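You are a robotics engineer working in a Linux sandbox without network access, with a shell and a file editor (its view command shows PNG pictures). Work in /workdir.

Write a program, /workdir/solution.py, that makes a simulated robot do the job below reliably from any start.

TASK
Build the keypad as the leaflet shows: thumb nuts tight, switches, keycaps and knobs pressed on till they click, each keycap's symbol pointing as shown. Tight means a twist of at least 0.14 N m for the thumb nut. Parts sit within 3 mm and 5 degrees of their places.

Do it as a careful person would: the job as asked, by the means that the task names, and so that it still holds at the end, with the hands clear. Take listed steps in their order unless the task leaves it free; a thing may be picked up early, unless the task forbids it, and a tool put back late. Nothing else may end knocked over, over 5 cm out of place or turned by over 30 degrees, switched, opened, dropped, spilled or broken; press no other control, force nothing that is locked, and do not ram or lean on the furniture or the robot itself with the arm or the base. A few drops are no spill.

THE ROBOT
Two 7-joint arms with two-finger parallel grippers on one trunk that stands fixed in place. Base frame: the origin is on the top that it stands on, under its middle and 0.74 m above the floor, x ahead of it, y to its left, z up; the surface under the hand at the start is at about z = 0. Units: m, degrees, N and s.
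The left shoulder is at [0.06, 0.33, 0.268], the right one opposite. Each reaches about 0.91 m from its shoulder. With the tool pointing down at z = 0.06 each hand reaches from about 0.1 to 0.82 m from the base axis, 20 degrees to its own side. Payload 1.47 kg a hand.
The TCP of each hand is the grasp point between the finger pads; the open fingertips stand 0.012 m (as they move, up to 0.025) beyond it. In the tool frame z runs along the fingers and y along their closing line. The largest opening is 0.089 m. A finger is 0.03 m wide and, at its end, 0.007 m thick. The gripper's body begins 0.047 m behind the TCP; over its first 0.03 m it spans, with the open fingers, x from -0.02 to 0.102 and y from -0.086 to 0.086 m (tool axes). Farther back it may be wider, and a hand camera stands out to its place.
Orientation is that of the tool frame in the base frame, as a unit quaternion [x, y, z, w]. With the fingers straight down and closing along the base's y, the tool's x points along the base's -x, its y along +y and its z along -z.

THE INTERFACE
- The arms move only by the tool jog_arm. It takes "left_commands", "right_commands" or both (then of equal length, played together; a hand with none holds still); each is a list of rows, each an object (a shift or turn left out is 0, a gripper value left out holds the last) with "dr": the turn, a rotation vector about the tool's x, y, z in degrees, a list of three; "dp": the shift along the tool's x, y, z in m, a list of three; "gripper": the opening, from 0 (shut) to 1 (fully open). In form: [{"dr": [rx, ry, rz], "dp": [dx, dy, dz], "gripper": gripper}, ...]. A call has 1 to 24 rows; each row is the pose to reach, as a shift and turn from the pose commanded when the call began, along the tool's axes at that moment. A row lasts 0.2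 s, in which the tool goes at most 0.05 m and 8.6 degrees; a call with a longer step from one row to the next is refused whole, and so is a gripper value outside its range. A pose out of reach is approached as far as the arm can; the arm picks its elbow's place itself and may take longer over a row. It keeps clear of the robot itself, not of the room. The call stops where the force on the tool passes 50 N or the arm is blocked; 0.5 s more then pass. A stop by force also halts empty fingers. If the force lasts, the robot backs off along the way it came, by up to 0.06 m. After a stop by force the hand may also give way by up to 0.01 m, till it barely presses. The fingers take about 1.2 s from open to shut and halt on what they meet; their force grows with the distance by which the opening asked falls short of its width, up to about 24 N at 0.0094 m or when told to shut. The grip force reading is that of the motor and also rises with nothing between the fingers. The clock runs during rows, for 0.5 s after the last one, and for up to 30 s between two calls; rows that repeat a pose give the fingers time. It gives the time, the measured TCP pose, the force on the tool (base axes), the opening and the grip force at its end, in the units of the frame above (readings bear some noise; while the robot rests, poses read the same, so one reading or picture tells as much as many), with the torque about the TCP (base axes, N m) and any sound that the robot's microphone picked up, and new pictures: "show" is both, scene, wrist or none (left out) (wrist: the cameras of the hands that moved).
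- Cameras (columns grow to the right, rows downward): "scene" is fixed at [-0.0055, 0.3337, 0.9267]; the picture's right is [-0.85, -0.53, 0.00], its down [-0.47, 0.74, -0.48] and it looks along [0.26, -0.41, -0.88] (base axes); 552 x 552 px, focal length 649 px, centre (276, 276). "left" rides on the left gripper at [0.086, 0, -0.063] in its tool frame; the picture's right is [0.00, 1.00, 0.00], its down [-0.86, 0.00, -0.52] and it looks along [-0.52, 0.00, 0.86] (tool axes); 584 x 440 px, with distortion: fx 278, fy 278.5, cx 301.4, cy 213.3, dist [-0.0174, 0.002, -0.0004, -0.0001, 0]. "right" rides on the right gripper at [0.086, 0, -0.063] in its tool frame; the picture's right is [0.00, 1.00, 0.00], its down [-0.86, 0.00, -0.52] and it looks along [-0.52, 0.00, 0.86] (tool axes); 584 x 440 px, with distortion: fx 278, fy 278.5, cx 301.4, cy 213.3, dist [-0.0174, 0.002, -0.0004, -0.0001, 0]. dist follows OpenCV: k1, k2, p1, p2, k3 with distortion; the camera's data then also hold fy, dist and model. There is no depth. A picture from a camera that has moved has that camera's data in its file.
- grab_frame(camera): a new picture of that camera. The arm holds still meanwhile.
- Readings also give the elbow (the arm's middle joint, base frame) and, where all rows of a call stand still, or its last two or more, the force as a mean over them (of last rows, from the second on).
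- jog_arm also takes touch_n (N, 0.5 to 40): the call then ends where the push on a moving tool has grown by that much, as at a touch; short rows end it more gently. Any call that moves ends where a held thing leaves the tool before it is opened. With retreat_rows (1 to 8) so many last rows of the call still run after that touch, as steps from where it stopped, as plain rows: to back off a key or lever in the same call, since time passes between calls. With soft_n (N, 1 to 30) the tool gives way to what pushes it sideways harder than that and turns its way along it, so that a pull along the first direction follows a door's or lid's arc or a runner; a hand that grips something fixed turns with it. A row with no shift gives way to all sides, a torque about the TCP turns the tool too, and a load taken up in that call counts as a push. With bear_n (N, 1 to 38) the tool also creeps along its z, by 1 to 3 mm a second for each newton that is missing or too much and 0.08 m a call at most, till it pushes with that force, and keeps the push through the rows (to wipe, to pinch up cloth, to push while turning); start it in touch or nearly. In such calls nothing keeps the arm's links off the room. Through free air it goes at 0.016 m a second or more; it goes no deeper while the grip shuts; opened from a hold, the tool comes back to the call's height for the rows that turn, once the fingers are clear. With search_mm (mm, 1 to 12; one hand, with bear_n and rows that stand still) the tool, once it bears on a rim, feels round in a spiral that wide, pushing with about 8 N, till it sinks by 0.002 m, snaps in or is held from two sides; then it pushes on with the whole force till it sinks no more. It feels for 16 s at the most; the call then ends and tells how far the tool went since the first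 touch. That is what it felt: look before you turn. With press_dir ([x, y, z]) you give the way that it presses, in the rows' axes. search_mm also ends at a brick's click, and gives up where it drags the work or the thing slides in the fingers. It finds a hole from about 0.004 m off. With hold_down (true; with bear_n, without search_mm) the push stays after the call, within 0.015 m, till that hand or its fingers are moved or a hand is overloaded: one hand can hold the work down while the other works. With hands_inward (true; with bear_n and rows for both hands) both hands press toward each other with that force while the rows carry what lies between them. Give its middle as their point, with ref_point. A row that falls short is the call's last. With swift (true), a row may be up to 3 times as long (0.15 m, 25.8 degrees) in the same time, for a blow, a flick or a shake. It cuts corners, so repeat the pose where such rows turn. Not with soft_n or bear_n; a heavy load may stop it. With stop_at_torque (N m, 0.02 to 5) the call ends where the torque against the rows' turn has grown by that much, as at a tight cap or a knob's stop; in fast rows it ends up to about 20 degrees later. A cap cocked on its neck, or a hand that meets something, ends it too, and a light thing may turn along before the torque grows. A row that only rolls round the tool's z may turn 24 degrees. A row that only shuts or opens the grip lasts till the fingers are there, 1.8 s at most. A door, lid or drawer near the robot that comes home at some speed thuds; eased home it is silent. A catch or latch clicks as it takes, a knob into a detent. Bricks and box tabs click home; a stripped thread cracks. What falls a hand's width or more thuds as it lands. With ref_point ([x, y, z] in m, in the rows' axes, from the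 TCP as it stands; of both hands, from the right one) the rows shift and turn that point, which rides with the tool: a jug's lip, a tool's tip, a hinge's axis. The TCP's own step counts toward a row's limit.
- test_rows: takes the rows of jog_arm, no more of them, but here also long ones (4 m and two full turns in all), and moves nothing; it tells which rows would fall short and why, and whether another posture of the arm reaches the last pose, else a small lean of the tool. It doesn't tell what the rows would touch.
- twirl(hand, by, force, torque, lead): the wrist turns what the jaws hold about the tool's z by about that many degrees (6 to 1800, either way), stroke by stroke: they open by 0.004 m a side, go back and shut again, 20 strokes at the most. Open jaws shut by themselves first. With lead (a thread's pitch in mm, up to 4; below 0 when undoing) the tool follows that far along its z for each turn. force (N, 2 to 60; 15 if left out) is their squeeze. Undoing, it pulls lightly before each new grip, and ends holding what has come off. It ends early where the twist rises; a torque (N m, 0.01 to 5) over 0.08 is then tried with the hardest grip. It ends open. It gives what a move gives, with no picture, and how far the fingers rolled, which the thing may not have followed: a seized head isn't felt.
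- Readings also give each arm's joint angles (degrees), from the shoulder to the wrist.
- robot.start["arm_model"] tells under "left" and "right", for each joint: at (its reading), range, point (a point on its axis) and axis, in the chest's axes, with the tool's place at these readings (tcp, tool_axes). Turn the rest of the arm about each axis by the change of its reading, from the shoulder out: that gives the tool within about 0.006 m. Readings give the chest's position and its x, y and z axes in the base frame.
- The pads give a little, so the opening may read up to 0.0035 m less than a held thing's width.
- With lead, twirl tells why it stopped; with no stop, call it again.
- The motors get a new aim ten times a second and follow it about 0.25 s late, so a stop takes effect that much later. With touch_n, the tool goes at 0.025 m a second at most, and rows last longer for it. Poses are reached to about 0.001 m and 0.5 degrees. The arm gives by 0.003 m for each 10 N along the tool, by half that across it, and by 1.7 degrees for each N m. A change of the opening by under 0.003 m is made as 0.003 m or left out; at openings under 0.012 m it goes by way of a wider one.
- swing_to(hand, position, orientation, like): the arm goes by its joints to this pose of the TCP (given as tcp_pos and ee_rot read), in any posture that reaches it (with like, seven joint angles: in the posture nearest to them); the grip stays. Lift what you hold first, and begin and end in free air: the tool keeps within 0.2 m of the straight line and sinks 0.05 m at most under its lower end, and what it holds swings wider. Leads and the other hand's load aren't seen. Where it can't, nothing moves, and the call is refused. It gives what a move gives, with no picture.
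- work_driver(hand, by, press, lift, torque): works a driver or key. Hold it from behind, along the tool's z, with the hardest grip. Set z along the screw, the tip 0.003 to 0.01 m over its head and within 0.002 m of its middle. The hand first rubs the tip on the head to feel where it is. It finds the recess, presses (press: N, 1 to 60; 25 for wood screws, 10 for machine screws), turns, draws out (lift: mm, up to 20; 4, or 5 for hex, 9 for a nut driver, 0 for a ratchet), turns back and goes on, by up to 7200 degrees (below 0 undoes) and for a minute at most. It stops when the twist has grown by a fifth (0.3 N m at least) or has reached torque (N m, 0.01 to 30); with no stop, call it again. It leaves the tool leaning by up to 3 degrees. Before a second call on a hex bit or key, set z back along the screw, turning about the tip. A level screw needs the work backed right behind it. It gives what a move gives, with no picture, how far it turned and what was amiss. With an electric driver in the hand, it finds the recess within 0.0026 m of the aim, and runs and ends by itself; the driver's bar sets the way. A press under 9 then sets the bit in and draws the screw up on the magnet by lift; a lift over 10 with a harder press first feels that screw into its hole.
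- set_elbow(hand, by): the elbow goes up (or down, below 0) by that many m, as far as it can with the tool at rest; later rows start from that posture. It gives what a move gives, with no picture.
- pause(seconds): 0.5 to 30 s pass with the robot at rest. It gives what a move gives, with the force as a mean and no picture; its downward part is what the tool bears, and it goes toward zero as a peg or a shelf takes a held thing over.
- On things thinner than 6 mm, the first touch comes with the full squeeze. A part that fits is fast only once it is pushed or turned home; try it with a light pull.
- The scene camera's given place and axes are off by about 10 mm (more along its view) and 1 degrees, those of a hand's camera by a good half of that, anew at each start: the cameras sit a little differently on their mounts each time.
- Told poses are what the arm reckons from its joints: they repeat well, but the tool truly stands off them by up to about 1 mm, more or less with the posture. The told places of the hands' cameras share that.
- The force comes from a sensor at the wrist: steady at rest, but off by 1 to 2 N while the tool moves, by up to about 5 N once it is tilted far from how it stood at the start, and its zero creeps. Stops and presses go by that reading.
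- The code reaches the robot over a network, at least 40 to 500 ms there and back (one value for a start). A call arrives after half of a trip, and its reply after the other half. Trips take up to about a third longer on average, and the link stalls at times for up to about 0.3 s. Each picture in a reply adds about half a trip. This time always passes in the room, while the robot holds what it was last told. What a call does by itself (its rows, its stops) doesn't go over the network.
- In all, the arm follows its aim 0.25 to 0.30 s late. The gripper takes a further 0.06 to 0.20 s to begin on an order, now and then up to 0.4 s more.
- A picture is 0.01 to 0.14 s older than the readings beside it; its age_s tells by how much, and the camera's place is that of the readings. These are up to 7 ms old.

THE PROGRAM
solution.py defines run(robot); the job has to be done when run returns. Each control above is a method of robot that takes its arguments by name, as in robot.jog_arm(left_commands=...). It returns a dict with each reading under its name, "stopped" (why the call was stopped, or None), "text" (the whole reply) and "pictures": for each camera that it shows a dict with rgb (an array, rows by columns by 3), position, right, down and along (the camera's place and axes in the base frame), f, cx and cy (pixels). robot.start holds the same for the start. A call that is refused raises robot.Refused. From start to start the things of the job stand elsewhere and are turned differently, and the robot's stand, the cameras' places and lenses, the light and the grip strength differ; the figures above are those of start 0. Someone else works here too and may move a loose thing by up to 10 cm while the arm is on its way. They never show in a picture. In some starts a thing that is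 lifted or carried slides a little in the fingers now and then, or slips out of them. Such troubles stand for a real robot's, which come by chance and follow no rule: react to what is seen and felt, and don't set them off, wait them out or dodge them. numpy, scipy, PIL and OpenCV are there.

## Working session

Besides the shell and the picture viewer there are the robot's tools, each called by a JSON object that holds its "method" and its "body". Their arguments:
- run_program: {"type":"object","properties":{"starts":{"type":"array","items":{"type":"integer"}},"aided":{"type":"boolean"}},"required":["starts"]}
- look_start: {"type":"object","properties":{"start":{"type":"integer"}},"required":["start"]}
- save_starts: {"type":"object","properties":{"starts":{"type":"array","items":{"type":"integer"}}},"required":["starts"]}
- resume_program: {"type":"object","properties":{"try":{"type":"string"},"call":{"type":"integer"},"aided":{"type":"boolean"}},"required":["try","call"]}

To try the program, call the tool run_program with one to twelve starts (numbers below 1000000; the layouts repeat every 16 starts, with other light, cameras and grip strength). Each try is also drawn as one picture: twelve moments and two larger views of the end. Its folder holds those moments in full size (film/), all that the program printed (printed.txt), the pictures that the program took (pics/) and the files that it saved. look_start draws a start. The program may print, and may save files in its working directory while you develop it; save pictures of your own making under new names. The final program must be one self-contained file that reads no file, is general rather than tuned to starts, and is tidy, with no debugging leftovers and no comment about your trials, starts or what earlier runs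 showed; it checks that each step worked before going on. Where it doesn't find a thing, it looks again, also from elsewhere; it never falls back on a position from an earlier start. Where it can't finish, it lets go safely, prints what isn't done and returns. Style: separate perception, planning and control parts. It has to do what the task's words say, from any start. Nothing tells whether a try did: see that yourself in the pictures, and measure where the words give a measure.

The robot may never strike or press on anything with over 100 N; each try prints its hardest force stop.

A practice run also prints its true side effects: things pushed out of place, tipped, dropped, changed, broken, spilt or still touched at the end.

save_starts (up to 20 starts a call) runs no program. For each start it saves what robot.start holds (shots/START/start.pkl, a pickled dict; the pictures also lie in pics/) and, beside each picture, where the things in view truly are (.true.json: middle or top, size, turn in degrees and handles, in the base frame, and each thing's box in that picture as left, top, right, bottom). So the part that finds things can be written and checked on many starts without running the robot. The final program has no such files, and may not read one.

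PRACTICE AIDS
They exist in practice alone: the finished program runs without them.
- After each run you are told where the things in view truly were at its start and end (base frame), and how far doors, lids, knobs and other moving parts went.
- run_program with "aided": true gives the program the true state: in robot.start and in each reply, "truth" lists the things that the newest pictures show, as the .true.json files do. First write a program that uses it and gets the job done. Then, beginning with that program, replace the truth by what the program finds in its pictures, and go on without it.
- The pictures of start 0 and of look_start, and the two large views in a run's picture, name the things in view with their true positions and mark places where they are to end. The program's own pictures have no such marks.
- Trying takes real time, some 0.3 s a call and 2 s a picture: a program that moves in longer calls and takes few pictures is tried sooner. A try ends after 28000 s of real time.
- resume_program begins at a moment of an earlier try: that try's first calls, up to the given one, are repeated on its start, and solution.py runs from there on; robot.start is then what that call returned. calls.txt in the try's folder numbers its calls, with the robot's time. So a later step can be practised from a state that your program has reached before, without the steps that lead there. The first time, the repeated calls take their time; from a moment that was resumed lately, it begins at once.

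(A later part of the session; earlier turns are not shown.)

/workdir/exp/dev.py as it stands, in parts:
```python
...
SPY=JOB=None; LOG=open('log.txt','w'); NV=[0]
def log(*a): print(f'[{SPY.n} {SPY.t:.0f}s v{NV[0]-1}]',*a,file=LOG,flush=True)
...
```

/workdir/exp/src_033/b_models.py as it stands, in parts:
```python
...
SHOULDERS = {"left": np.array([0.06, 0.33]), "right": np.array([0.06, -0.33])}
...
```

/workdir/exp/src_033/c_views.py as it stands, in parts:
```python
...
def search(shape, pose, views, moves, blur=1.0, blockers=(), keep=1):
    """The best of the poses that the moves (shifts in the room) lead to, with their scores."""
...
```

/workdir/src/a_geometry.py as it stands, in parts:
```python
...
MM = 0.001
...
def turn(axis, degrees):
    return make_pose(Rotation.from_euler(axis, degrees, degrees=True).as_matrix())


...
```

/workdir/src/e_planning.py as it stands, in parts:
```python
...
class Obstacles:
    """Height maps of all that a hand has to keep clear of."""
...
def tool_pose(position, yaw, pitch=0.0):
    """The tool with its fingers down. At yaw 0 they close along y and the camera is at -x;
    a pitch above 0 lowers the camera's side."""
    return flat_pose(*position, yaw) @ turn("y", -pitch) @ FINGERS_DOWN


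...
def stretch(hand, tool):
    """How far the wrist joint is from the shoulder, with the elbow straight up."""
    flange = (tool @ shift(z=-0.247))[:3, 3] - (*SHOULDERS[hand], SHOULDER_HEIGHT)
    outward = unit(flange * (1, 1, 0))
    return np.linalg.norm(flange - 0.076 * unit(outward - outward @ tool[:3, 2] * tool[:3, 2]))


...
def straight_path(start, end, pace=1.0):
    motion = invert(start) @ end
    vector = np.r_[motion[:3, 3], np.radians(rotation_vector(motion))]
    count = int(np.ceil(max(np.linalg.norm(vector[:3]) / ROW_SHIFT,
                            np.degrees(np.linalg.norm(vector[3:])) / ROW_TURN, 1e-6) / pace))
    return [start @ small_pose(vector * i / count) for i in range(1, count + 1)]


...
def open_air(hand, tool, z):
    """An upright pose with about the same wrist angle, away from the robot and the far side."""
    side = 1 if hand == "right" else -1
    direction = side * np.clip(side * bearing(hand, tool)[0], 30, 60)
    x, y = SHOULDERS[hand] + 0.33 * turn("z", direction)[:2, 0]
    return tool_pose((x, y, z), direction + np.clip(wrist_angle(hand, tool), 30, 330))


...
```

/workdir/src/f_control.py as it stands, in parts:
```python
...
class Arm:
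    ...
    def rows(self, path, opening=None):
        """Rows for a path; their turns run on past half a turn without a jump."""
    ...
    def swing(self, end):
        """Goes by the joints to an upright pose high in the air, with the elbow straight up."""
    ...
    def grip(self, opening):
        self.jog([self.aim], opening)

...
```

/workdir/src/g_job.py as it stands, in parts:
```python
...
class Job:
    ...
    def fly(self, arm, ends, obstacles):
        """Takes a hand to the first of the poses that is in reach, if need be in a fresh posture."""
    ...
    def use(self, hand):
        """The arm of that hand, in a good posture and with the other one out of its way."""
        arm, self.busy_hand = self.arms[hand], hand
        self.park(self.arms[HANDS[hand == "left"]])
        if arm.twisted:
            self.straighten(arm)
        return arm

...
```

```bash
cd /workdir; cat src/b_models.py; cat exp/dev.py; cat exp/x_near.py; cat exp/mk.sh; cat exp/lib.py
```

```text
# ==========================================================================
# Models of the parts and of the hand
# ==========================================================================
# Each part's frame lies under its middle. The keypad's x runs to the right
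# (toward the knobs) and its y to the back (away from the orange stripe).

CASE_TOP, BOARD_TOP, PLATE_FOOT, PLATE_TOP = 20, 22, 24, 27
STUD_TOP, STEM_TOP, SHAFT_TOP = 35, 37, 39
CAP_HEIGHT = 11
STUDS = ((-84, 0), (84, 0))
SHAFTS = ((44, 16), (44, -16))
KEYS = tuple((x, y) for y in (18, -18) for x in (-52, -24, 4))

# The symbols, each drawn pointing as the leaflet's view from above shows it.
ARROW = np.array([(-4.5, -1.4), (0.2, -1.4), (0.2, -3.9), (5.2, 0), (0.2, 3.9), (0.2, 1.4),
                  (-4.5, 1.4)])
SYMBOLS = {
    "red": -ARROW,
    "green": ARROW,
    "yellow": np.array([(0, -4.8), (2.5, 0), (2.5, 4.5), (-2.5, 4.5), (-2.5, 0)]),
    "white": np.array([(-3.0, -4.2), (4.8, 0), (-3.0, 4.2)]),
    "blue": ARROW[:, ::-1] * (-1, 1),
    "purple": np.array([(-3.0, -4.9), (-0.9, -4.9), (-0.9, -0.4), (5.2, 2.1), (-3.0, 4.9)]),
}
CAP_COLOURS = tuple(SYMBOLS)
DARK_SYMBOLS = ("yellow", "white")


def case_shape():
    shape = Shape(2)
    shape.body(rectangle(98, 31), 0.5, CASE_TOP, foot=0.3, sides=0.5)
    shape.mark(cross(40.5, 13.5, 11.9, 25.9), CASE_TOP)
    for x, y in STUDS:
        shape.body(circle(2.5, x, y, 16), CASE_TOP, 33.7, foot=0, top=0.3)
    return shape


def add_encoders(shape, z):
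    for x, y in SHAFTS:
        shape.body(rectangle(5.5, 5.5, x, y), z + 2, z + 7.1, foot=0, top=0.5, sides=0)
        shape.body(circle(3, x, y, 16), z + 7.1, z + 18.2, foot=0, top=0.3, sides=0.5)


def board_shape():
    shape = Shape(2)
    shape.body(rectangle(94.9, 28.95), 0, 2, foot=0, sides=0, top=0.6)
    add_encoders(shape, 0)
    for x, y in KEYS:
        shape.mark(rectangle(7, 7, x, y), 2, ridge=True)
    for x, y in STUDS:
        shape.mark(circle(3, x, y, 12), 2)
    for x, y in itertools.product((-70, -10, 68), (-24, 24)):
        shape.mark(circle(2.5, x, y, 12), 4)
    shape.mark(rectangle(5.1, 5.1, 24, 0), 2.4)
    return shape


def plate_shape():
    shape = Shape(2)
    shape.body(rectangle(95.05, 29.05), 0, 3, foot=0, sides=0)
    for x, y in KEYS + SHAFTS:
        shape.mark(rectangle(7, 7, x, y), 3)
    for x, y in STUDS:
        shape.mark(circle(2.8, x, y, 12), 3)
    return shape


def weight_shape():
    shape = Shape(2)
    shape.body(rectangle(39.9, 12.95), 0.5, 8.3)
    return shape


def round_shape(profile, bore):
    """A turned part, by its radii and heights from the foot up."""
    shape = Shape(1)
    for (r_low, z_low), (r_high, z_high) in zip(profile, profile[1:]):
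        shape.body(circle(r_low), z_low, z_high, circle(r_high), foot=float(z_low == 0))
    shape.mark(circle(bore, corners=12), 0, up=-1)
    return shape


def switch_shape():
    shape = Shape(1)
    shape.body(rectangle(5.8, 5.8), 0, 1.6, rectangle(6.9, 6.9), top=0.3)
    shape.body(rectangle(6.9, 6.9), 1.6, 5, foot=0, top=0)
    shape.body(rectangle(7.8, 7.8), 5, 5.6, foot=0.3, top=0.3, sides=0)
    shape.body(rectangle(7.2, 7.2), 5.6, 11.1, rectangle(6.5, 6.5), foot=0)
    shape.body(circle(2, corners=4), 11.1, 15, foot=0, top=0, sides=0.5)
    shape.mark(cross(2, 0.7, 0.7, 2), 15)
    return shape


def cap_shape(symbol=None):
    shape = Shape(1)
    shape.body(rectangle(8.9, 8.9), 0.2, 4, top=0)
    shape.body(rectangle(8.9, 8.9), 4, 10.6, rectangle(7.55, 7.55), foot=0, top=0.5)
    skirt, crown = shape.solids
    for i in range(4):
        shape.line(crown.low[i], crown.low[(i + 1) % 4], skirt.sides[i], crown.sides[i],
                   outline_only=True)
    shape.mark(rectangle(3.3, 3.3), 0.2, up=-1)
    if symbol is not None:
        shape.mark(symbol, CAP_HEIGHT)
    return shape


SHAPES = {"case": case_shape(), "board": board_shape(), "plate": plate_shape(),
          "weight": weight_shape(), "switch": switch_shape(), "cap": cap_shape(),
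          "nut": round_shape(((6.95, 0), (6.95, 2), (10.9, 3), (10.9, 12), (9.9, 13)), 3.4),
          "knob": round_shape(((9.9, 0), (9.9, 14), (8.9, 15)), 4.2)}
SHAPES.update({colour: cap_shape(symbol) for colour, symbol in SYMBOLS.items()})

LARGE = ("case", "weight", "board", "plate")
SMALL = ("nut", "switch", "knob") + CAP_COLOURS
ROUND = ("nut", "knob")
WIDE = ("case", "board", "plate")
COUNTS = {kind: 1 for kind in LARGE + CAP_COLOURS} | {"nut": 2, "switch": 6, "knob": 2}
NAMES = ({kind: kind for kind in LARGE + SMALL} | {"nut": "thumb nut"}
         | {colour: f"{colour} keycap" for colour in CAP_COLOURS})
RESTING_TILTS = {"nut": (0, 35, 90, 180), "knob": (0, 35, 90, 180),
                 "switch": (0, 35, 56, 74, 102, 144), "cap": (0, 35, 90, 101, 180)}


@dataclass(frozen=True)
class Site:
    """A part's place on the keypad. Its foot would meet a rim at the height rim; below the
    height entered it has found its way in, and at z it is home."""
    kind: str
    x: float
    y: float
    rim: float
    entered: float
    z: float

    @property
    def name(self):
        return NAMES[self.kind]

    @property
    def seat(self):
        return shift(self.x * MM, self.y * MM, self.z * MM)

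    @property
    def release(self):
        """Where the fingers let go; they can't follow the weight to the floor of its pocket."""
        return shift(z=(self.entered - self.z) * MM * (self.kind == "weight")) @ self.seat


WEIGHT_SITE = Site("weight", 0, 0, CASE_TOP, 18, 11)
BOARD_SITE = Site("board", 0, 0, STUD_TOP, 22, CASE_TOP)
PLATE_SITE = Site("plate", 0, 0, SHAFT_TOP, 26, PLATE_FOOT)
NUT_SITES = [Site("nut", x, y, STUD_TOP, 32.7, PLATE_TOP) for x, y in STUDS]
CLICK_SITES = (
    [Site("switch", x, y, PLATE_TOP, 24.3, BOARD_TOP) for x, y in KEYS]
    + [Site(colour, x, y, STEM_TOP, 36, 33.5) for colour, (x, y) in zip(CAP_COLOURS, KEYS)]
    + [Site("knob", x, y, SHAFT_TOP, 35, 29.5) for x, y in SHAFTS])
SITES = [WEIGHT_SITE, BOARD_SITE, PLATE_SITE] + NUT_SITES + CLICK_SITES

# Where the fingers close on a large part: x, y, height of the tips, yaw, width, a cost, and
# whether the part can be fitted in that grip. On a small part: height of the tips, width.
LARGE_HOLDS = {
    "case": [(x, 0, 5, yaw, 62, abs(x) / 25, False) for x in (0, 25, -25) for yaw in (0, 180)],
    "weight": [(x, 0, 4, yaw, 26, abs(x) / 25, abs(x) < 20)
               for x in (0, 15, -15, 30, -30) for yaw in (0, 180)],
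    "board": [(44, 0, 8, yaw, 38, 0, yaw == 0) for yaw in (0, 180)]
    + [(x, y, 8.5, yaw, 6, 1.5, False) for x, y in SHAFTS for yaw in (90, 270)],
    "plate": [(x, 0, -1.5, yaw, 58, abs(x) / 25, True) for x in (0, 20, -20) for yaw in (0, 180)],
}
SMALL_HOLDS = {"nut": (3.5, 21.8), "knob": (4, 19.8), "switch": (6.5, 14.2), "cap": (2, 17.8)}

# Colours against the grey mat: log(red / green), log(blue / green), log(brightness).
BRASS, BLACK = (0.29, -1.0, -0.1), (0.04, -0.02, -0.65)
TINTS = {"mat": (0, 0, 0), "wood": (0.2, -0.49, 0), "case": (-0.17, 0.29, -0.46),
         "board": (-0.7, -0.49, -0.42), "plate": (0.04, -0.07, 0.32), "weight": BRASS,
         "nut": BRASS, "switch": BLACK, "knob": BLACK, "red": (1.05, -0.11, -0.25),
         "green": (-0.78, -0.63, -0.25), "yellow": (0.17, -1.25, 0.05),
         "white": (0.03, -0.05, 0.6), "blue": (-0.4, 0.68, -0.05), "purple": (0.48, 0.74, 0)}

SHOULDERS = {"left": np.array([0.06, 0.33]), "right": np.array([0.06, -0.33])}
SHOULDER_HEIGHT = 0.268
ROBOT_FEET = ((SHOULDERS["left"], 0.064), (SHOULDERS["right"], 0.064), (np.zeros(2), 0.045))
FULL_OPENING = 0.089
CAMERA_MOUNT = make_pose(
    np.array([(0, 1, 0), (-0.8559, 0, -0.5171), (-0.5171, 0, 0.8559)]).T, (0.086, 0, -0.063))


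def tip_reach(opening):
    """How far the fingertips stand beyond the TCP; they swing on links of 55 mm."""
    return -0.0298 + np.sqrt(0.055 ** 2 - (opening / 2 - 0.009) ** 2)


def finger_solids(opening):
    """The fingers and their links in the tool frame."""
    tip, pad = tip_reach(opening) / MM, opening / 2 / MM
    solids = []
    for side in (1, -1):
        solids.append(Solid(rectangle(16, 7, 0, side * (pad + 7)), tip - 42,
                            rectangle(16, 4, 0, side * (pad + 4)), tip - 1.5))
        solids.append(Solid(rectangle(19, 28, 0, side * (pad + 28)), tip - 80,
                            rectangle(19, 9, 0, side * (pad + 11)), tip - 37))
    return solids


@functools.lru_cache(maxsize=256)
def hand_points(opening):
    """Points all over the hand in the tool frame, with a margin in front of its hard body."""
    def slab(z, xs, ys):
        return np.array([(x, side * y, z) for x in xs for y in ys for side in (1, -1)])

    tip, pad = tip_reach(opening) / MM, opening / 2 / MM
    across = np.linspace(-15, 15, 9)
    slabs = [slab(tip - back, across, np.linspace(pad, pad + thick, 3))
             for back, thick in ((0, 7), (7, 8), (16, 9), (28, 12))]
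    slabs.append(slab(tip - 45, across[::4], np.linspace(pad, pad + 26, 3)))
    for z, step in ((-41, 7), (-77, 20)):
        slabs.append(slab(z, np.arange(-22, 24, step), np.arange(max(pad + 44, 54), 0, -step)))
        slabs.append(slab(z, np.arange(104, 24, -step), np.arange(46, 0, -step)))
    for z, radius in ((-100, 42), (-150, 42), (-200, 55), (-270, 55)):
        slabs.append(np.column_stack([circle(radius, corners=12), np.full(12, z)]))
    return np.vstack(slabs) * MM


def finger_outline():
    """The outline of the open fingers as the hand's camera sees it, in the tool frame."""
    lines = np.array([
        [(-14.07, 44.32, 6.19), (-14.23, 44.39, -23.51)],
        [(10.45, 44.24, 10.18), (-7.90, 44.28, 10.20)],
        [(15.72, 52.35, 9.57), (15.35, 47.96, 10.17)],
        [(16.72, 50.86, -2.56), (16.75, 50.80, 8.03)],
        [(8.49, 58.06, -27.43), (9.02, 57.54, -6.60)],
        [(14.13, 57.16, -28.97), (14.28, 53.45, -28.15)]]) * MM
    shape = Shape(1)
    for start, end in lines:
        shape.line(start, end, (0, 0, -1), (0, 0, -1))
        shape.line(end * (1, -1, 1), start * (1, -1, 1), (0, 0, -1), (0, 0, -1))
    return shape

# ---------------------------------------------------------------- development only
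import re, resource, pickle, os, time, traceback
np.set_printoptions(suppress=True, linewidth=220, precision=2)
KIND={'keypad case':'case','switch plate':'plate','circuit board':'board','brass weight':'weight','key switch':'switch','thumb nut':'nut','dial knob':'knob'}
def kind_of(t): return KIND.get(t['name'],t['name'].split()[0])
class Spy:
    def __init__(s, robot):
        s.r=robot; s.start=robot.start; s.Refused=robot.Refused; s.n=0; s.truth=robot.start.get('truth'); s.t=0
    def __getattr__(s, name):
        f=getattr(s.r,name)
        def call(**kw):
            s.n+=1
            try: r=f(**kw)
            except s.Refused as e: log('REFUSED',name,str(e)[:200]); raise
            if r.get('truth'): s.truth=r['truth']
            s.t=r.get('t',s.t)
            if name=='test_rows':
                if 'every row is in reach' not in r['text']: log('  short',re.sub(r'hand would fall short: row [\d, ]+ \(| \(1 is at the shoulder\)','',re.sub(r'\s+',' ',r['text']))[:80])
            elif name!='grab_frame':
                ex=[l.replace("the force on the tool changed by as much as was asked; the commanded pose now lies on the row's line, as far along as the tool got",'touch').replace('; the commanded pose is now the measured one','') for l in r['text'].split('\n') if not l.startswith(('left_','right_','chest','t:','left joints','right joints','stops so far'))]
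                h=kw.get('hand') or ('left' if 'left_commands' in kw else 'right')
                if ex or PRESSING or 'bear_n' in kw or 'touch_n' in kw or name!='jog_arm':
                    a=JOB.arms[h]; s_=''
                    if a.load and JOB.room.case is not None:
                        P=make_pose(Rotation.from_quat(r[h+'_ee_rot']).as_matrix(),r[h+'_tcp_pos']); s_='part %s'%pp(invert(JOB.room.case.pose)@P@a.load.held)
                    log('  ',name[:5],h[0],{k:v for k,v in kw.items() if 'commands' not in k and k not in('hand','lead','like','position','orientation')},'z %.1f'%(r[h+'_tcp_pos'][2]*1e3),'F',r[h+'_wrist_force'],'w %.1f'%(1e3*r[h+'_grip_width']),s_,[x[:200] for x in ex])
            return r
        return call
SPY=JOB=None; LOG=open('log.txt','w'); NV=[0]
def log(*a): print(f'[{SPY.n} {SPY.t:.0f}s v{NV[0]-1}]',*a,file=LOG,flush=True)
def pp(p): return np.r_[p[:3,3]*1e3,rotation_vector(p@turn('z',-yaw_of(p)))[:2],yaw_of(p)]
def near_truth(part):
    T=[t for t in SPY.truth or [] if kind_of(t)==part.kind]
    if not T: return ''
    t=min(T,key=lambda t:np.linalg.norm(t['centre']-part.middle[:3,3])); return 'true d%s yaw %s tilt %s'%((t['centre']-part.middle[:3,3])*1e3,t['yaw'],t['tilt'])
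def room_state(r):
    P=lambda p: None if p is None else (p.kind,p.pose,p.doubtful)
    return dict(case=P(r.case),fitted=[SITES.index(s) for s in r.fitted],loose=[P(p) for p in r.loose],on_site=P(r.on_site),failed=list(r.failed_grasps),mirages=list(r.mirages))
def hook(cls,name,after=None,before=None):
    f=getattr(cls,name) if not isinstance(cls,dict) else cls[name]
    def g(*a,**k):
        c=before(*a,**k) if before else None
        r=f(*a,**k)
        if after: after(r,c,*a,**k)
        return r
    if isinstance(cls,dict): cls[name]=g
    else: setattr(cls,name,g)
def _look(v,c,a):
    v.index=NV[0]; NV[0]+=1; L=a.load
    pickle.dump(dict(pic=v.picture,hand=a.hand,tool=v.tool,opening=v.opening,mount=a.lens.mount,grey=a.lens.grey,truth=SPY.truth,n=SPY.n,room=room_state(JOB.room),load=L and (L.part.kind,L.held,L.seen),joints=a.reading('joint angles')),open(f'view{v.index:03d}.pkl','wb'))
hook(Arm,'look',_look)
def _follow(r,c,a,path,*x,**k):
    if not r and path and not a.reply['stopped']: log('  NOT ARRIVED',a.hand,pp(invert(path[-1])@a.pose),'J',a.reading('joint angles'),'rows',len(path))
hook(Arm,'follow',_follow)
def _closer(r,c,p,views,bl): log('  closer',p.kind,r,'sup %.2f'%support(p.shape,p.pose,views,bl),'d',pp(invert(c)@p.pose),'z %.1f'%(p.pose[2,3]*1e3),'col %.2f'%colour_share(p,views,bl),near_truth(p),
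    *(['sym',np.array([w[0] for w in read_symbol(p.kind,p.pose,views[-1:],bl)[:2]])] if p.kind in CAP_COLOURS else []))
hook(Part,'look_closer',_closer,lambda p,*a:p.pose)
def _round(r,c,p,views,bl): log('  ROUND',p.kind,r,'views',[v.index for v in views],'sup %.2f'%support(p.shape,p.pose,views,bl),'col %.2f'%colour_share(p,views,bl),'from',c[:3,3]*1e3,'to',p.middle[:3,3]*1e3,'tilt %.0f'%np.degrees(np.arccos(np.clip(p.pose[2,2],-1,1))),near_truth(p))
hook(Part,'look_round',_round,lambda p,*a:p.middle)
def _track(r,c,room,views,guess=None,blockers=()): log('  track',r,'sup %.2f'%support(room.keypad,room.case.pose,views,blockers),'d',pp(invert(c)@room.case.pose)[[0,1,2,5]],'z %.1f'%(room.case.pose[2,3]*1e3))
hook(Room,'track_keypad',_track,lambda r,*a,**k:r.case.pose)
def _inspect(r,c,room,site,views): log('  inspect',site.kind,*(['none'] if r is None else [pp(invert(room.case.pose@site.seat)@r.pose),'sup %.2f'%support(r.shape,r.pose,views),'col %.2f'%colour_share(r,views),near_truth(r)]))
hook(Room,'inspect',_inspect)
def _inhand(r,c,part,held,view,resting): log('  inhand',part.kind,'rest' if resting else 'air','sup %.2f'%r[0],'d(tool)',(r[1][:3,3]-held[:3,3])*1e3,rotation_vector(r[1]@invert(held)),near_truth(Part(part.kind,view.tool@r[1])))
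hook(globals(),'see_in_hand',_inhand)
def _survey(r,c,job,site=None):
    room=job.room; log('SURVEY',job.surveys,'cpu %.0f'%(time.process_time()-c),'views',len(job.views),'mem',resource.getrusage(0).ru_maxrss>>10,'case',room.case and pp(room.case.pose)[[0,1,2,5]],'missing',{k:room.missing(k) for k in COUNTS if room.missing(k)},'odd',[(p.kind,pp(p.pose)) for p in room.loose if tilt_of(p.pose)>3 or p.toppled or p.pose[2,3]>0.004])
    pickle.dump(dict(room=room_state(room),clutter=room.clutter,views=job.views,lens={h:(a.lens.mount,a.lens.grey) for h,a in job.arms.items()}),open(f'survey{job.surveys}.pkl','wb'))
hook(Job,'survey',_survey,lambda *a:time.process_time())
hook(Job,'find_strays',None,lambda job,views:setattr(job,'views',[v.index for v in views]))
PRESSING=[]; hook(Arm,'press',lambda r,c,a,f:(PRESSING.clear(),log('  PRESSED',f,r)),lambda *a:PRESSING.append(1))
def _choose(r,c,job,parts,site): p,g=r; log('CHOOSE',p.kind,pp(p.pose)[[0,1,2,5]],g.hand,g.purpose,'cost %.1f'%g.cost,'head %.0f wrist %.0f tilt %.0f'%(heading(g.tool),wrist_angle(g.hand,g.tool),tilt_of(g.tool)),'open %.0f'%(g.opening*1e3),'spin %.0f'%g.spin,'span %.3f'%stretch(g.hand,g.tool))
hook(Job,'choose',_choose)
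hook(Job,'set_down',lambda r,c,job,arm,flip=False: log('SET DOWN',c.kind,pp(c.pose),'flip' if flip else ''),lambda job,arm,flip=False: arm.load.part)
hook(Job,'feel_top',lambda r,c,*a: log('  top %.1f'%r))
def _step(job,step,site=None):
    k=len(STEPS); STEPS.append(0); log('STEP',k,step.__name__,site and (site.kind,site.x,site.y),'call',SPY.n)
    pickle.dump(dict(n=SPY.n,room=room_state(job.room),clutter=job.room.clutter,surveys=job.surveys,stale=job.stale,busy=job.busy_hand,arms={h:(a.aim,a.aim_samples,a.lens.mount,a.lens.grey) for h,a in job.arms.items()}),open(f'step{k:02d}.pkl','wb'))
STEPS=[]; hook(Job,'persist',None,_step)
_si=Setback.__init__
def _sinit(s,*a): _si(s,*a); log('SETBACK',*a)
Setback.__init__=_sinit
def load_room(room,d):
    P=lambda p: None if p is None else Part(*p)
    room.case,room.loose=P(d['case']),[P(p) for p in d['loose']]; room.failed_grasps,room.mirages=d['failed'],d['mirages']
    for i in d['fitted']: room.take_in(SITES[i])
    room.on_site=P(d['on_site'])
ATTEMPTS=4; RESUME=None; LAST=99; EXPERIMENT=None
_ji=Job.__init__
def _jinit(job,robot):
    global JOB; _ji(job,robot); JOB=job
    first=0
    if RESUME:
        first=RESUME[1]; d=pickle.load(open(f'/workdir/runs/{RESUME[0]}/step{first:02d}.pkl','rb')); SPY.n=d['n']; STEPS.extend([0]*first)
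        load_room(job.room,d['room']); job.room.clutter=d['clutter']; job.surveys,job.stale,job.busy_hand=d['surveys'],d['stale'],d['busy']
        for h,a in job.arms.items(): a.aim,a.aim_samples,a.lens.mount,a.lens.grey=d['arms'][h]
    steps=list(job.steps())[first:LAST+1]; job.steps=lambda: steps
    if EXPERIMENT: EXPERIMENT(job)
Job.__init__=_jinit
_run=run
def run(robot):
    global SPY; SPY=Spy(robot); t0=time.time()
    try: _run(SPY)
    except Exception: log(traceback.format_exc()); print(traceback.format_exc()[-900:])
    log('END real %.0f cpu %.0f'%(time.time()-t0,time.process_time()))
def _near(job):
    room=job.room; rng=np.random.default_rng(int(abs(SPY.start['left_tcp_pos'][0])*1e4))
    def near(_):
        while True:
            P=[p for p in room.loose if p.kind in SMALL and min(bearing(h,p.pose)[1] for h in HANDS)<0.16]
            if not P: return
            log('NEAR',P[0].kind,[np.array(bearing(h,P[0].pose))*(1,1e3) for h in HANDS])
            job.move_aside(P[0])
    def weight(site):
        job.clear_keypad(); arm,spin=job.fetch(site)
        for k in range(7):
            job.hover(arm,site,spin); true=arm.load.held
            e=rng.uniform(-1,1,3)*(1.3,1.3,1.2)*(k>0)
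            arm.load.held=true@invert(flat_pose(e[0]*MM,e[1]*MM,0,e[2]))
            try: job.tuck_in(arm,site,spin); ok=True
            except Setback:
                ok=False
                if not arm.load: raise
            log('TUCK',e,ok,'h %.1f'%job.height(arm)); arm.load.held=true
            arm.rise(0.02)
        job.hover(arm,site,spin); job.tuck_in(arm,site,spin); arm.release(0.012); arm.rise(); log('FLAT',job.lies_flat(arm,site))
    job.steps=lambda:[('case',job.place_case,None),('near',near,None),('w',weight,WEIGHT_SITE)]
EXPERIMENT=_near
#!/bin/bash
# mk.sh ["python lines"]: development build; mk.sh final: the plain program
cd /workdir
if [ "$1" = final ]; then cat src/[a-g]_*.py > solution.py; else cat src/[a-g]_*.py exp/dev.py > solution.py; for l in "$@"; do if [ -f "$l" ]; then cat "$l"; else echo "$l"; fi >> solution.py; done; fi
python3 -m py_compile solution.py && python3 -m pyflakes solution.py 2>/dev/null | head
import sys,pickle,glob,time; sys.path.insert(0,'/workdir/exp')
for f in sorted(glob.glob('/workdir/src/[a-z]_*.py')): exec(compile(open(f).read(),f,'exec'))
from mont import *
np.set_printoptions(suppress=True,linewidth=200,precision=2)
def draw(v,items,scale=3,box=None,col=None):
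    im=cv2.resize((255*(v.rgb[:,:,::-1]/255.)**0.7).astype(np.uint8),None,fx=scale,fy=scale,interpolation=cv2.INTER_CUBIC); U=[]
    for shape,pose in items:
        o=Outline(v,shape,pose); off,cl=o.measure(1.5)
        if len(off): U.append(o.pixels)
        for u,a,c in zip(o.pixels,off,cl): cv2.circle(im,tuple(np.round((u+0.5)*scale-0.5).astype(int)),1 if scale>2 else 0,(0,255,0) if abs(a)<0.9 and c>0.4 else (0,0,255),-1)
    if box:
        c=((U[0].min(0)+U[0].max(0))/2*scale) if U else np.array(im.shape[1::-1])/2; im=cv2.getRectSubPix(im,box,tuple(map(float,c)))
    return im
def load_views(run):
    L=pickle.load(open(f'/workdir/runs/{run}/log.pkl','rb')); lens={h:Lens() for h in HANDS}; V=[]
    for d in L:
        if d['hand'] in HANDS:
            v=View(d['pic'],lens[d['hand']],make_pose(d['R'],d['p']),d['w']); v.hand=d['hand']; v.name=d['name']; V.append(v)
    return L,V,lens
KIND={'keypad case':'case','switch plate':'plate','circuit board':'board','brass weight':'weight','key switch':'switch','thumb nut':'nut','dial knob':'knob'}
def truths(L):
    T={}
    for d in L:
        for t in d['truth'] or []:
            k=KIND.get(t['name'],t['name'].split()[0] if 'keycap' in t['name'] else None)
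            if k: T[k,tuple(t['centre'])]=dict(t,kind=k)
    return list(T.values())
SURVEYS=['004_start0']+['006_start%d'%s for s in (1,2,3,5,6,9,11,13,14,15)]
def survey(run):
    P=pickle.load(open('/workdir/exp/prep.pkl','rb'))[run]; L,V,lens=load_views(run)
    for h in HANDS: lens[h].mount=P['mount'][h]; lens[h].grey=P['grey'][h]
    return V,P['T'],P['large']
def rundir(run):
    import os
    return f'/workdir/runs/{run}' if os.path.isdir(f'/workdir/runs/{run}') else sorted(glob.glob(f'/workdir/runs/{run}*'))[-1]
def get_room(d):
    room=Room(); P=lambda p: None if p is None else Part(*p)
    room.case,room.loose=P(d['case']),[P(p) for p in d['loose']]; room.failed_grasps,room.mirages=d['failed'],d['mirages']
    for i in d['fitted']: room.take_in(SITES[i])
    room.on_site=P(d['on_site']); return room
def get_view(run,i,lens=None):
    d=pickle.load(open(f'{rundir(run)}/view{i:03d}.pkl','rb'))
    if lens is None: lens=Lens(); lens.mount,lens.grey=d['mount'],d['grey']
    elif isinstance(lens,dict): lens=lens[d['hand']]
    v=View(d['pic'],lens,d['tool'],d['opening']); v.d=d; v.hand=d['hand']; v.room=get_room(d['room']); v.index=i; return v
def get_survey(run,k):
    d=pickle.load(open(f'{rundir(run)}/survey{k}.pkl','rb')); lens={}
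    for h in HANDS: lens[h]=Lens(); lens[h].mount,lens[h].grey=d['lens'][h]
    room=get_room(d['room']); room.clutter=d['clutter']
    return room,[get_view(run,i,lens) for i in d['views']],lens
def pp(p): return np.r_[p[:3,3]*1e3,rotation_vector(p@turn('z',-yaw_of(p)))[:2],yaw_of(p)]
```

```bash
cd /workdir; ls runs | tail -30; cat exp/lg.sh; grep -h "TUCK\|FLAT" runs/036_start*/log.txt | cut -c1-80 | head -70
```

```text
030_start4
031_start0
031_start11
031_start13
031_start14
031_start2
031_start3
031_start4
031_start5
031_start6
031_start7
031_start8
031_start9
032_start12
033_start0
033_start11
033_start14
033_start15
033_start4
033_start5
033_start6
033_start8
034_start14
035_start14
036_start0
036_start11
036_start14
036_start15
036_start5
036_start6
#!/bin/bash
# lg.sh run from-pattern [lines]: compact log
f=/workdir/runs/$1/log.txt; n=$(grep -n -m1 -- "${2:-STEP 0}" $f | cut -d: -f1)
tail -n +$n $f | head -${3:-60} | sed -E "s/stopped in row ([0-9]+) \((left|right) hand\): /r\1 /; s/\{'touch_n': ([0-9.]+)\}/t\1/; s/jog_a //; s/ +/ /g; s/\[ /[/g; s/ \]/]/g; s/ \[\]$//; s/ J \[.*//; s/-?0\. /0 /g" | cut -c1-${4:-200}
[263 361s v68] TUCK [ 0.  0. -0.] True h 16.0
[270 374s v69] TUCK [-1.28 -1.02  1.18] True h 15.6
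[277 388s v70] TUCK [-0.31 -0.71  0.93] True h 16.1
[284 401s v71] TUCK [-0.56 -0.78 -1.15] True h 15.7
[291 414s v72] TUCK [-1.02 -0.71  0.9 ] True h 16.2
[298 428s v73] TUCK [ 0.91 -0.63  0.48] True h 15.9
[305 441s v74] TUCK [ 0.92 -1.13 -0.68] True h 16.3
[186 279s v45] TUCK [-0. -0. -0.] True h 15.7
[193 292s v46] TUCK [ 0.62  0.21 -1.08] False h 19.6
[200 304s v47] TUCK [-0.1  -0.08 -1.04] False h 20.2
[207 318s v48] TUCK [-0.19 -0.56 -1.15] False h 20.4
[216 333s v49] TUCK [-0.69 -1.09  0.98] True h 15.6
[223 346s v50] TUCK [-1.26  0.95  0.14] False h 19.5
[230 359s v51] TUCK [ 0.29 -1.04  1.13] True h 15.8
[244 380s v52] FLAT True
[111 172s v25] TUCK [-0.  0. -0.] False h 20.0
[118 185s v26] TUCK [ 0.43  0.57 -0.62] False h 19.6
[127 200s v27] TUCK [-0.58  1.08  0.26] False h 19.3
[134 214s v28] TUCK [-0.25  0.81  1.13] True h 16.4
[141 227s v29] TUCK [-0.64 -0.04  0.43] True h 16.4
[148 241s v30] TUCK [ 1.08 -0.14  1.16] True h 16.3
[155 254s v31] TUCK [ 1.1  -1.21  1.08] True h 16.0
[265 419s v58] TUCK [-0.  0.  0.] True h 15.2
[272 433s v59] TUCK [ 0.69 -0.72 -1.11] False h 19.5
[279 445s v60] TUCK [-1.2   1.11  0.7 ] False h 19.5
[286 458s v61] TUCK [ 0.57  1.2  -0.3 ] False h 19.5
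[293 472s v62] TUCK [-1.28 -0.4   0.82] True h 15.9
[300 486s v63] TUCK [ 0.91 -1.05 -0.18] True h 15.7
[307 499s v64] TUCK [ 0.7   1.28 -0.23] False h 19.4
[324 526s v65] FLAT True
[165 284s v41] TUCK [-0.  0. -0.] False h 18.9
[172 300s v42] TUCK [ 0.25  1.08 -0.25] False h 19.1
[179 314s v43] TUCK [ 1.03 -0.57  1.11] False h 18.4
[186 329s v44] TUCK [-0.06  0.53  0.29] False h 18.7
[193 344s v45] TUCK [ 1.07 -1.16 -0.62] False h 18.9
[200 359s v46] TUCK [ 0.32  1.08 -0.09] False h 18.4
[207 374s v47] TUCK [ 0.95  1.09 -0.32] False h 18.6
[302 541s v71] TUCK [0. 0. 0.] True h 16.3
[309 557s v72] TUCK [ 1.09 -0.5  -0.59] True h 16.0
[316 571s v73] TUCK [-1.24  0.93 -0.73] False h 19.5
[323 586s v74] TUCK [-0.89  0.39  0.18] False h 19.4
[330 601s v75] TUCK [ 0.6   0.39 -0.41] False h 19.7
[339 619s v76] TUCK [-1.1  -0.36  0.12] True h 16.0
[346 634s v77] TUCK [0.49 1.12 0.92] True h 15.8
[363 663s v78] FLAT True
[130 187s v28] TUCK [-0.  0.  0.] True h 15.7
[137 200s v29] TUCK [ 0.8  -0.11  0.39] True h 15.5
[144 214s v30] TUCK [-0.62 -0.36 -0.99] False h 19.6
[151 227s v31] TUCK [-1.25  1.01 -0.07] False h 19.9
[160 242s v32] TUCK [-0.28  0.19 -0.82] False h 19.2
[167 255s v33] TUCK [ 0.9   1.13 -1.12] False h 19.7
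```

```bash
cd /workdir; grep -n -B8 -m3 "TUCK" runs/036_start5/log.txt | cut -c1-230
```

```text
24-[155 263s v39]   closer weight True sup 0.83 d [-0.02  0.14 -0.03  0.   -0.   -0.08] z -0.0 col 1.00 true d[0.45 0.95 1.13] yaw -115.0 tilt 0
25-[156 266s v39]    jog_a l {'touch_n': 4} z 29.6 F [0.2, 0.0, 0.3] w 39.6  []
26-[158 268s v40]   inhand weight rest sup 0.83 d(tool) [-0.15 -0.24  0.  ] [0.   0.   0.05] true d[0.46 1.11 1.13] yaw -115.0 tilt 0
27-[163 273s v41]   inhand weight air sup 0.86 d(tool) [0.   0.02 0.73] [ 0.18 -1.28 -0.22] true d[ 1.1  -0.42  0.86] yaw 180.0 tilt 0
28-[163 273s v41]   track True sup 0.87 d [-0.19 -0.48  0.17 -0.04] z 0.7
29-[164 280s v41]    jog_a l {'touch_n': 7} z 53.5 F [0.3, -0.3, -1.3] w 25.9 part [ 1.34  2.25 22.47 -4.17  4.94  0.06] []
30-[165 284s v41]    jog_a l {'touch_n': 7} z 50.1 F [0.3, -0.5, -1.6] w 25.9 part [ 2.    1.26 18.91  0.19  0.13  0.07] ['stopped in row 20 (left hand): touch']
31-[165 284s v41] SETBACK the weight doesn't find its way in
32:[165 284s v41] TUCK [-0.  0. -0.] False h 18.9
33-[170 288s v42]   inhand weight air sup 0.89 d(tool) [ 0.01  0.   -0.2 ] [ 0.13 -0.69 -0.03] true d[ 1.29 -0.09  1.54] yaw 180.0 tilt 2
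34-[170 288s v42]   track True sup 0.88 d [-0.36 -0.11 -0.31 -0.03] z 0.4
35-[171 294s v42]    jog_a l {'touch_n': 7} z 52.8 F [-0.3, -0.2, -0.3] w 25.9 part [ 1.86  0.97 22.19 -4.97  3.8   0.23] []
36-[172 300s v42]    jog_a l {'touch_n': 7} z 50.0 F [0.3, -0.1, -1.4] w 25.9 part [ 1.3   1.53 19.12  0.07 -0.78  0.23] ['stopped in row 21 (left hand): touch']
37-[172 300s v42] SETBACK the weight doesn't find its way in
38:[172 300s v42] TUCK [ 0.25  1.08 -0.25] False h 19.1
39-[177 303s v43]   inhand weight air sup 0.92 d(tool) [ 0.01 -0.   -0.39] [ 0.21 -1.26 -0.08] true d[ 0.9  -0.04  1.05] yaw 180.0 tilt 1
40-[177 303s v43]   track True sup 0.88 d [ 0.22  0.07  0.21 -0.02] z 0.6
41-[178 309s v43]    jog_a l {'touch_n': 7} z 53.5 F [0.1, -0.2, -1.5] w 25.9 part [ 1.7   1.84 22.62 -5.38  4.09  0.01] []
42-[179 314s v43]    jog_a l {'touch_n': 7} z 49.5 F [0.4, -0.4, 0.5] w 25.9 part [ 1.36  1.72 18.41  0.07 -0.9   0.04] ['stopped in row 22 (left hand): touch']
43-[179 314s v43] SETBACK the weight doesn't find its way in
44:[179 314s v43] TUCK [ 1.03 -0.57  1.11] False h 18.4
```

```bash
cd /workdir; grep -n "REFUSED" -B14 -A8 runs/036_start11/log.txt | cut -c1-260 | head -60
```

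```text
71-[296 417s v73]   track True sup 0.91 d [ 0.11 -0.58 -0.16  0.41] z 0.3
72-[297 423s v73]    jog_a r {'touch_n': 7} z 51.1 F [0.1, -3.5, -0.2] w 26.0 part [ -0.76  -1.59  22.14   4.79  -5.26 179.87] []
73-[298 428s v73]    jog_a r {'touch_n': 7} z 45.2 F [-0.3, -1.1, 0.4] w 26.0 part [ -1.43  -1.4   15.94   0.16  -0.16 179.93] ['stopped in row 21 (right hand): touch']
74-[298 428s v73] TUCK [ 0.91 -0.63  0.48] True h 15.9
75-[303 431s v74]   inhand weight air sup 0.92 d(tool) [ 0.01 -0.01 -0.42] [ 0.15 -0.73  0.07] true d[0.44 0.05 0.34] yaw -88.0 tilt 0
76-[303 431s v74]   track True sup 0.92 d [-2.02 -0.84  0.01  0.46] z 0.3
77-[304 436s v74]    jog_a r {'touch_n': 7} z 51.2 F [-0.2, -4.3, -0.3] w 26.0 part [  -0.35   -2.38   22.18    4.56   -5.15 -179.98] []
78-[305 441s v74]    jog_a r {'touch_n': 7} z 45.6 F [0.6, -0.4, -1.3] w 26.0 part [  -1.08   -2.02   16.33    0.08   -0.08 -179.78] ['stopped in row 21 (right hand): touch']
79-[305 441s v74] TUCK [ 0.92 -1.13 -0.68] True h 16.3
80-[310 444s v75]   inhand weight air sup 0.92 d(tool) [ 0.01 -0.01 -0.42] [ 0.11 -0.76  0.08] true d[-0.21  0.58  0.35] yaw -87.0 tilt 0
81-[310 444s v75]   track True sup 0.92 d [-2.17 -0.51  0.12 -0.23] z 0.4
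82-[311 449s v75]    jog_a r {'touch_n': 7} z 51.4 F [1.9, -4.4, 1.0] w 26.0 part [ -0.89  -1.22  22.27   4.67  -5.21 179.81] []
83-[312 454s v75]    jog_a r {'touch_n': 7} z 48.2 F [-0.1, -0.9, 0.1] w 26.0 part [  -1.28   -1.65   18.83   -0.02   -1.3  -179.82] ['stopped in row 18 (right hand): touch']
84-[312 454s v75] SETBACK the weight doesn't find its way in
85:[316 456s v75] REFUSED swing_to it found no way there; nothing moved
86-[316 456s v75] SETBACK the arm can't swing clear
87-[316 456s v75] END real 698 cpu 126
```

```bash
cd /workdir; exp/lg.sh 036_start0 "NEAR" 70 220 | grep -v "short r\|short l" | head -48
```

```text
[53 65s v15] NEAR green [array([-85.69, 592.92]), array([57.05, 81.93])]
[56 99s v15] swing r {} z 219.1 F [-0.2, 0.3, -0.7] w 88.8
[65 99s v15] CHOOSE green [104.56 -261.25 -0.01 127.98] right move cost 18.1 head -112 wrist 190 tilt 34 open 38 spin 0 span 0.164
[69 109s v16] closer green True sup 0.73 d [0.07 0.27 0 0 0 1.83] z -0.0 col 0.92 true d[-0.31 0.35 0.81] yaw 126.0 tilt 0 sym [0.94 0.79]
[72 112s v17] closer green True sup 0.68 d [-0.22 0.41 0 0 0 0.02] z -0.0 col 0.94 true d[-0.13 0.79 0.81] yaw 126.0 tilt 0 sym [0.89 0.75]
[73 114s v17] r t4 z 45.9 F [-0.2, 0.2, -0.3] w 38.4 ["right hand out of reach, approached as far as the arm can: row 3 (row 3: the arm would meet the robot's body; short by 0.004 m and 0.0 degrees)"]
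[73 114s v17] SETBACK something is in the way of the fingers at the green keycap
[130 214s v33] swing r {} z 220.0 F [0.0, -0.1, -0.1] w 88.8
[141 217s v34] ROUND green True views [34] sup 0.75 col 0.76 from [104.21 -261.49 5.21] to [105.31 -260.97 5.2] tilt 0 true d[-1.31 -0.03 0.8] yaw 126.0 tilt 0
[141 217s v34] SURVEY 2 cpu 34 views 16 mem 425 case [280.26 -70.28 0.43 -83.98] missing {'plate': 1} odd [('board', array([421.47, -161.72, 16.46, 0 , 0 , 80.16]))]
[141 217s v34] NEAR green [array([-85.62, 592.7]), array([56.72, 82.57])]
[150 217s v34] CHOOSE green [105.31 -260.97 0 127.03] right move cost 18.5 head 67 wrist 9 tilt 48 open 38 spin 0 span 0.230
[155 236s v35] closer green True sup 0.71 d [0.79 0.83 0 0 0 0.53] z -0.0 col 0.75 true d[-0.17 -0.16 0.8] yaw 126.0 tilt 0 sym [0.97 0.82]
[158 238s v36] closer green True sup 0.64 d [-0.09 0 0 0 0 0.12] z -0.0 col 0.76 true d[-0.22 -0.09 0.8] yaw 126.0 tilt 0 sym [0.97 0.79]
[159 241s v36] r t4 z 29.9 F [0.1, 0.2, -0.2] w 38.8
[160 242s v36] r {} z 29.7 F [-0.1, 0.1, -0.4] w 0.0 ['r1 the held thing left the tool']
[161 244s v36] SETBACK the fingers didn't close on the green keycap
[165 250s v36] swing r {} z 219.7 F [0.0, 0.2, -0.1] w 12.0
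[221 349s v52] swing r {} z 219.8 F [0.2, 0.0, 0.1] w 88.8
[231 369s v55] ROUND green True views [53, 54, 55] sup 0.45 col 0.60 from [104.82 -279.85 5.21] to [104.89 -279.58 5.19] tilt 0 true d[-0.89 -0.42 0.81] yaw 132.0 tilt 0
[231 369s v55] SURVEY 3 cpu 34 views 16 mem 439 case [280.19 -70.04 0.18 -83.89] missing {'plate': 1} odd [('board', array([420.68, -161.36, 17.51, 0 , 0 , 80.27]))]
[231 369s v55] NEAR green [array([-85.79, 611.23]), array([48.32, 67.51])]
[246 388s v55] swing r {} z 219.6 F [0.0, -0.1, 0.2] w 88.8
```

```bash
cd /workdir; cat exp/x_own.py; cat exp/ed.py; sed -n 1,30p src/a_geometry.py; grep -n "^def \|^class " src/a_geometry.py src/c_views.py | cut -d: -f3- | tr '\n' ';'
```

```text
def _own(job):
    def step(_):
        hand='right'; arm=job.use(hand); ob=Obstacles(job.room); out=[]
        def limit(az,rel,pitch,z,opening=None):
            yaw=az+rel+(180 if pitch>0 else 0)
            P=lambda d: tool_pose((*(SHOULDERS[hand]+d*turn('z',az)[:2,0]),z),yaw,pitch)
            first=arc_path(hand,arm.aim,P(0.22)); picks=np.unique(np.linspace(len(first)-1,0,7).round().astype(int))
            ds=np.linspace(0.21,0.05,17); way=[first[i] for i in picks]+[P(d) for d in ds]
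            try: t=SPY.r.test_rows(**arm.rows(way,opening))['text']
            except SPY.Refused as e: return 'REF'
            out.append((az,rel,pitch,z,opening,t))
            m=re.search(r'\(row (\d+): ([^;]*); short by ([\d.]+) m and ([\d.]+)',t)
            if not m: return 'ok' if 'every row' in t else t[:80]
            k=int(m.group(1))-1-len(picks)
            why=m.group(2).replace("the arm would meet the robot's ",'').replace('the arm would meet the ','').replace(' at its end','').replace('joint ','J')
            return '%s %s'%('early' if k<0 else '%.0f'%(1e3*(ds[k]+float(m.group(3)))),why)
        for az in (20,70):
          for up in (0,1):
            arm.swing(tool_pose((*(SHOULDERS[hand]+0.33*turn('z',az)[:2,0]),0.2),az+(180 if not up else 60))); arm.grip(0.032)
            for rel in ((0,30,-30,60,-60,90,-90) if not up else (15,30,45,60,90)):
                for z in (0.028,0.06,0.09):
                    log('az',az,'rel',rel,'z',z,[(p,limit(az,rel,p,z)) for p in ((12,24,34) if not up else (-24,-36,-48,-60,-70))])
            if not up: log('openings',[(o,limit(az,0,34,0.028,o)) for o in (0.0,0.02,0.032,0.06,0.088)])
        pickle.dump(out,open('reach.pkl','wb'))
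    job.stale=False; job.steps=lambda:[('x',step,None)]
EXPERIMENT=_own
def sub(path, old, new, count=1):
    p='/workdir/src/'+path if '/' not in path else '/workdir/'+path
    s=open(p).read()
    assert s.count(old)>=1, ('missing', path, old[:70])
    assert count==0 or s.count(old)==count, ('count', s.count(old), old[:70])
    open(p,'w').write(s.replace(old,new))
def block(path, start, end, new):
    p='/workdir/src/'+path if '/' not in path else '/workdir/'+path
    s=open(p).read(); assert s.count(start)==1,('start',s.count(start),start); i=s.index(start); j=s.index(end,i+len(start)) if end else len(s)
    open(p,'w').write(s[:i]+new+s[j:])
"""Builds the six-key shortcut keypad with a two-armed robot.

The file has five parts: geometry and part models, perception, planning,
control, and the job that ties them together. Lengths are in metres and angles
in degrees; part models are written in millimetres. Poses are 4 x 4 matrices.
"""

import functools
import itertools
import math
import operator
from dataclasses import dataclass, replace

import cv2
import numpy as np
from scipy.spatial.transform import Rotation

MM = 0.001
HANDS = ("left", "right")
by_score = operator.itemgetter(0)  # Sorts tuples that begin with a score or a cost.


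# ==========================================================================
# Geometry
# ==========================================================================

def make_pose(rotation=np.eye(3), position=(0, 0, 0)):
    pose = np.eye(4)
    pose[:3, :3], pose[:3, 3] = rotation, position
    return pose
def make_pose(rotation=np.eye(3), position=(0, 0, 0)):;def shift(x=0.0, y=0.0, z=0.0):;def turn(axis, degrees):;def flat_pose(x, y, z, yaw):;def invert(pose):;def transform(pose, points):;def small_pose(vector):;def rotation_vector(pose):;def yaw_of(pose):;def tilt_of(pose):;def wrap(angle, period=360.0):;def separation(pose, other):;def gap(pose, other):;def unit(vectors):;def rectangle(half_x, half_y, x=0.0, y=0.0):;def circle(radius, x=0.0, y=0.0, corners=24):;def cross(arm_x, half_y, half_x, arm_y):;def lift_ring(outline, z):;class Solid:;class Shape:;def sample(image, pixels, interpolation=cv2.INTER_LINEAR):;def gradients(image, blur):;def direction_field(gx, gy, floor):;class Lens:;class View:;class Outline:;def play(xy=20.0, z=0.0, tilt=0.0, yaw=20.0):;def nudge(pose, vector):;def refine(shape, pose, views, freedom, reaches=(4, 3, 2, 1.5, 1.5), blockers=(), guess=None):;def support(shape, pose, views, blockers=(), slack=0.9, least=8.0):;def search(shape, pose, views, moves, blur=1.0, blockers=(), keep=1):;def grid(reach, step, z_reach=0.0):;def calibrate_on_fingers(views):;def calibrate_on_parts(views, fits):;
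```

```bash
cd /workdir; cat > exp/x_own2.py <<'EOF'
def _own(job):
    def step(_):
        hand='right'; arm=job.use(hand); ob=Obstacles(job.room); az=57
        def limit(yaw,pitch,z):
            P=lambda d: tool_pose((*(SHOULDERS[hand]+d*turn('z',az)[:2,0]),z),yaw,pitch)
            ds=np.linspace(0.125,0.07,20); way=straight_path(arm.aim,P(0.13))[-4:]; n=len(way); way+=[P(d) for d in ds]
            try: t=SPY.r.test_rows(**arm.rows(way))['text']
            except SPY.Refused as e: return 'REF'
            m=re.search(r'\(row (\d+): ([^;]*); short by ([\d.]+) m and ([\d.]+)',t)
            if not m: return 'ok' if 'every row' in t else t[:80]
            k=int(m.group(1))-1-n
            why=m.group(2).replace("the arm would meet the robot's ",'').replace('the arm would meet the ','').replace(' at its end','').replace('joint ','J').replace('body','')
            return '%s%s'%('early' if k<0 else '%.0f'%(1e3*(ds[k]+float(m.group(3)))),why)
        for yaw,pitches in ((217,(24,34,40,46)),(237,(34,40)),(37,(-36,-48,-60)),(77,(-48,-60)),(127,(-48,-60))):
            arm.swing(tool_pose((*(SHOULDERS[hand]+0.33*turn('z',az)[:2,0]),0.22),yaw if yaw!=37 else 27)); arm.grip(0.032)
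            for pitch in pitches:
                P=tool_pose((*(SHOULDERS[hand]+0.17*turn('z',az)[:2,0]),0.11),yaw,pitch)
                r=arm.fly([P],ob)
                log('yaw',yaw,'pitch',pitch,r is not None,' '.join('%d:%s'%(z,limit(yaw,pitch,z*MM)) for z in (20,24,28,32,36,40,45,50,60,70)),'span %.3f'%stretch(hand,tool_pose((*(SHOULDERS[hand]+0.09*turn('z',az)[:2,0]),0.03),yaw,pitch)))
            arm.fly([open_air(hand,arm.aim,0.22)],ob)
    job.stale=False; job.steps=lambda:[('x',step,None)]
EXPERIMENT=_own
EOF
exp/mk.sh exp/x_own2.py ATTEMPTS=1
```

```text
(no output)
```

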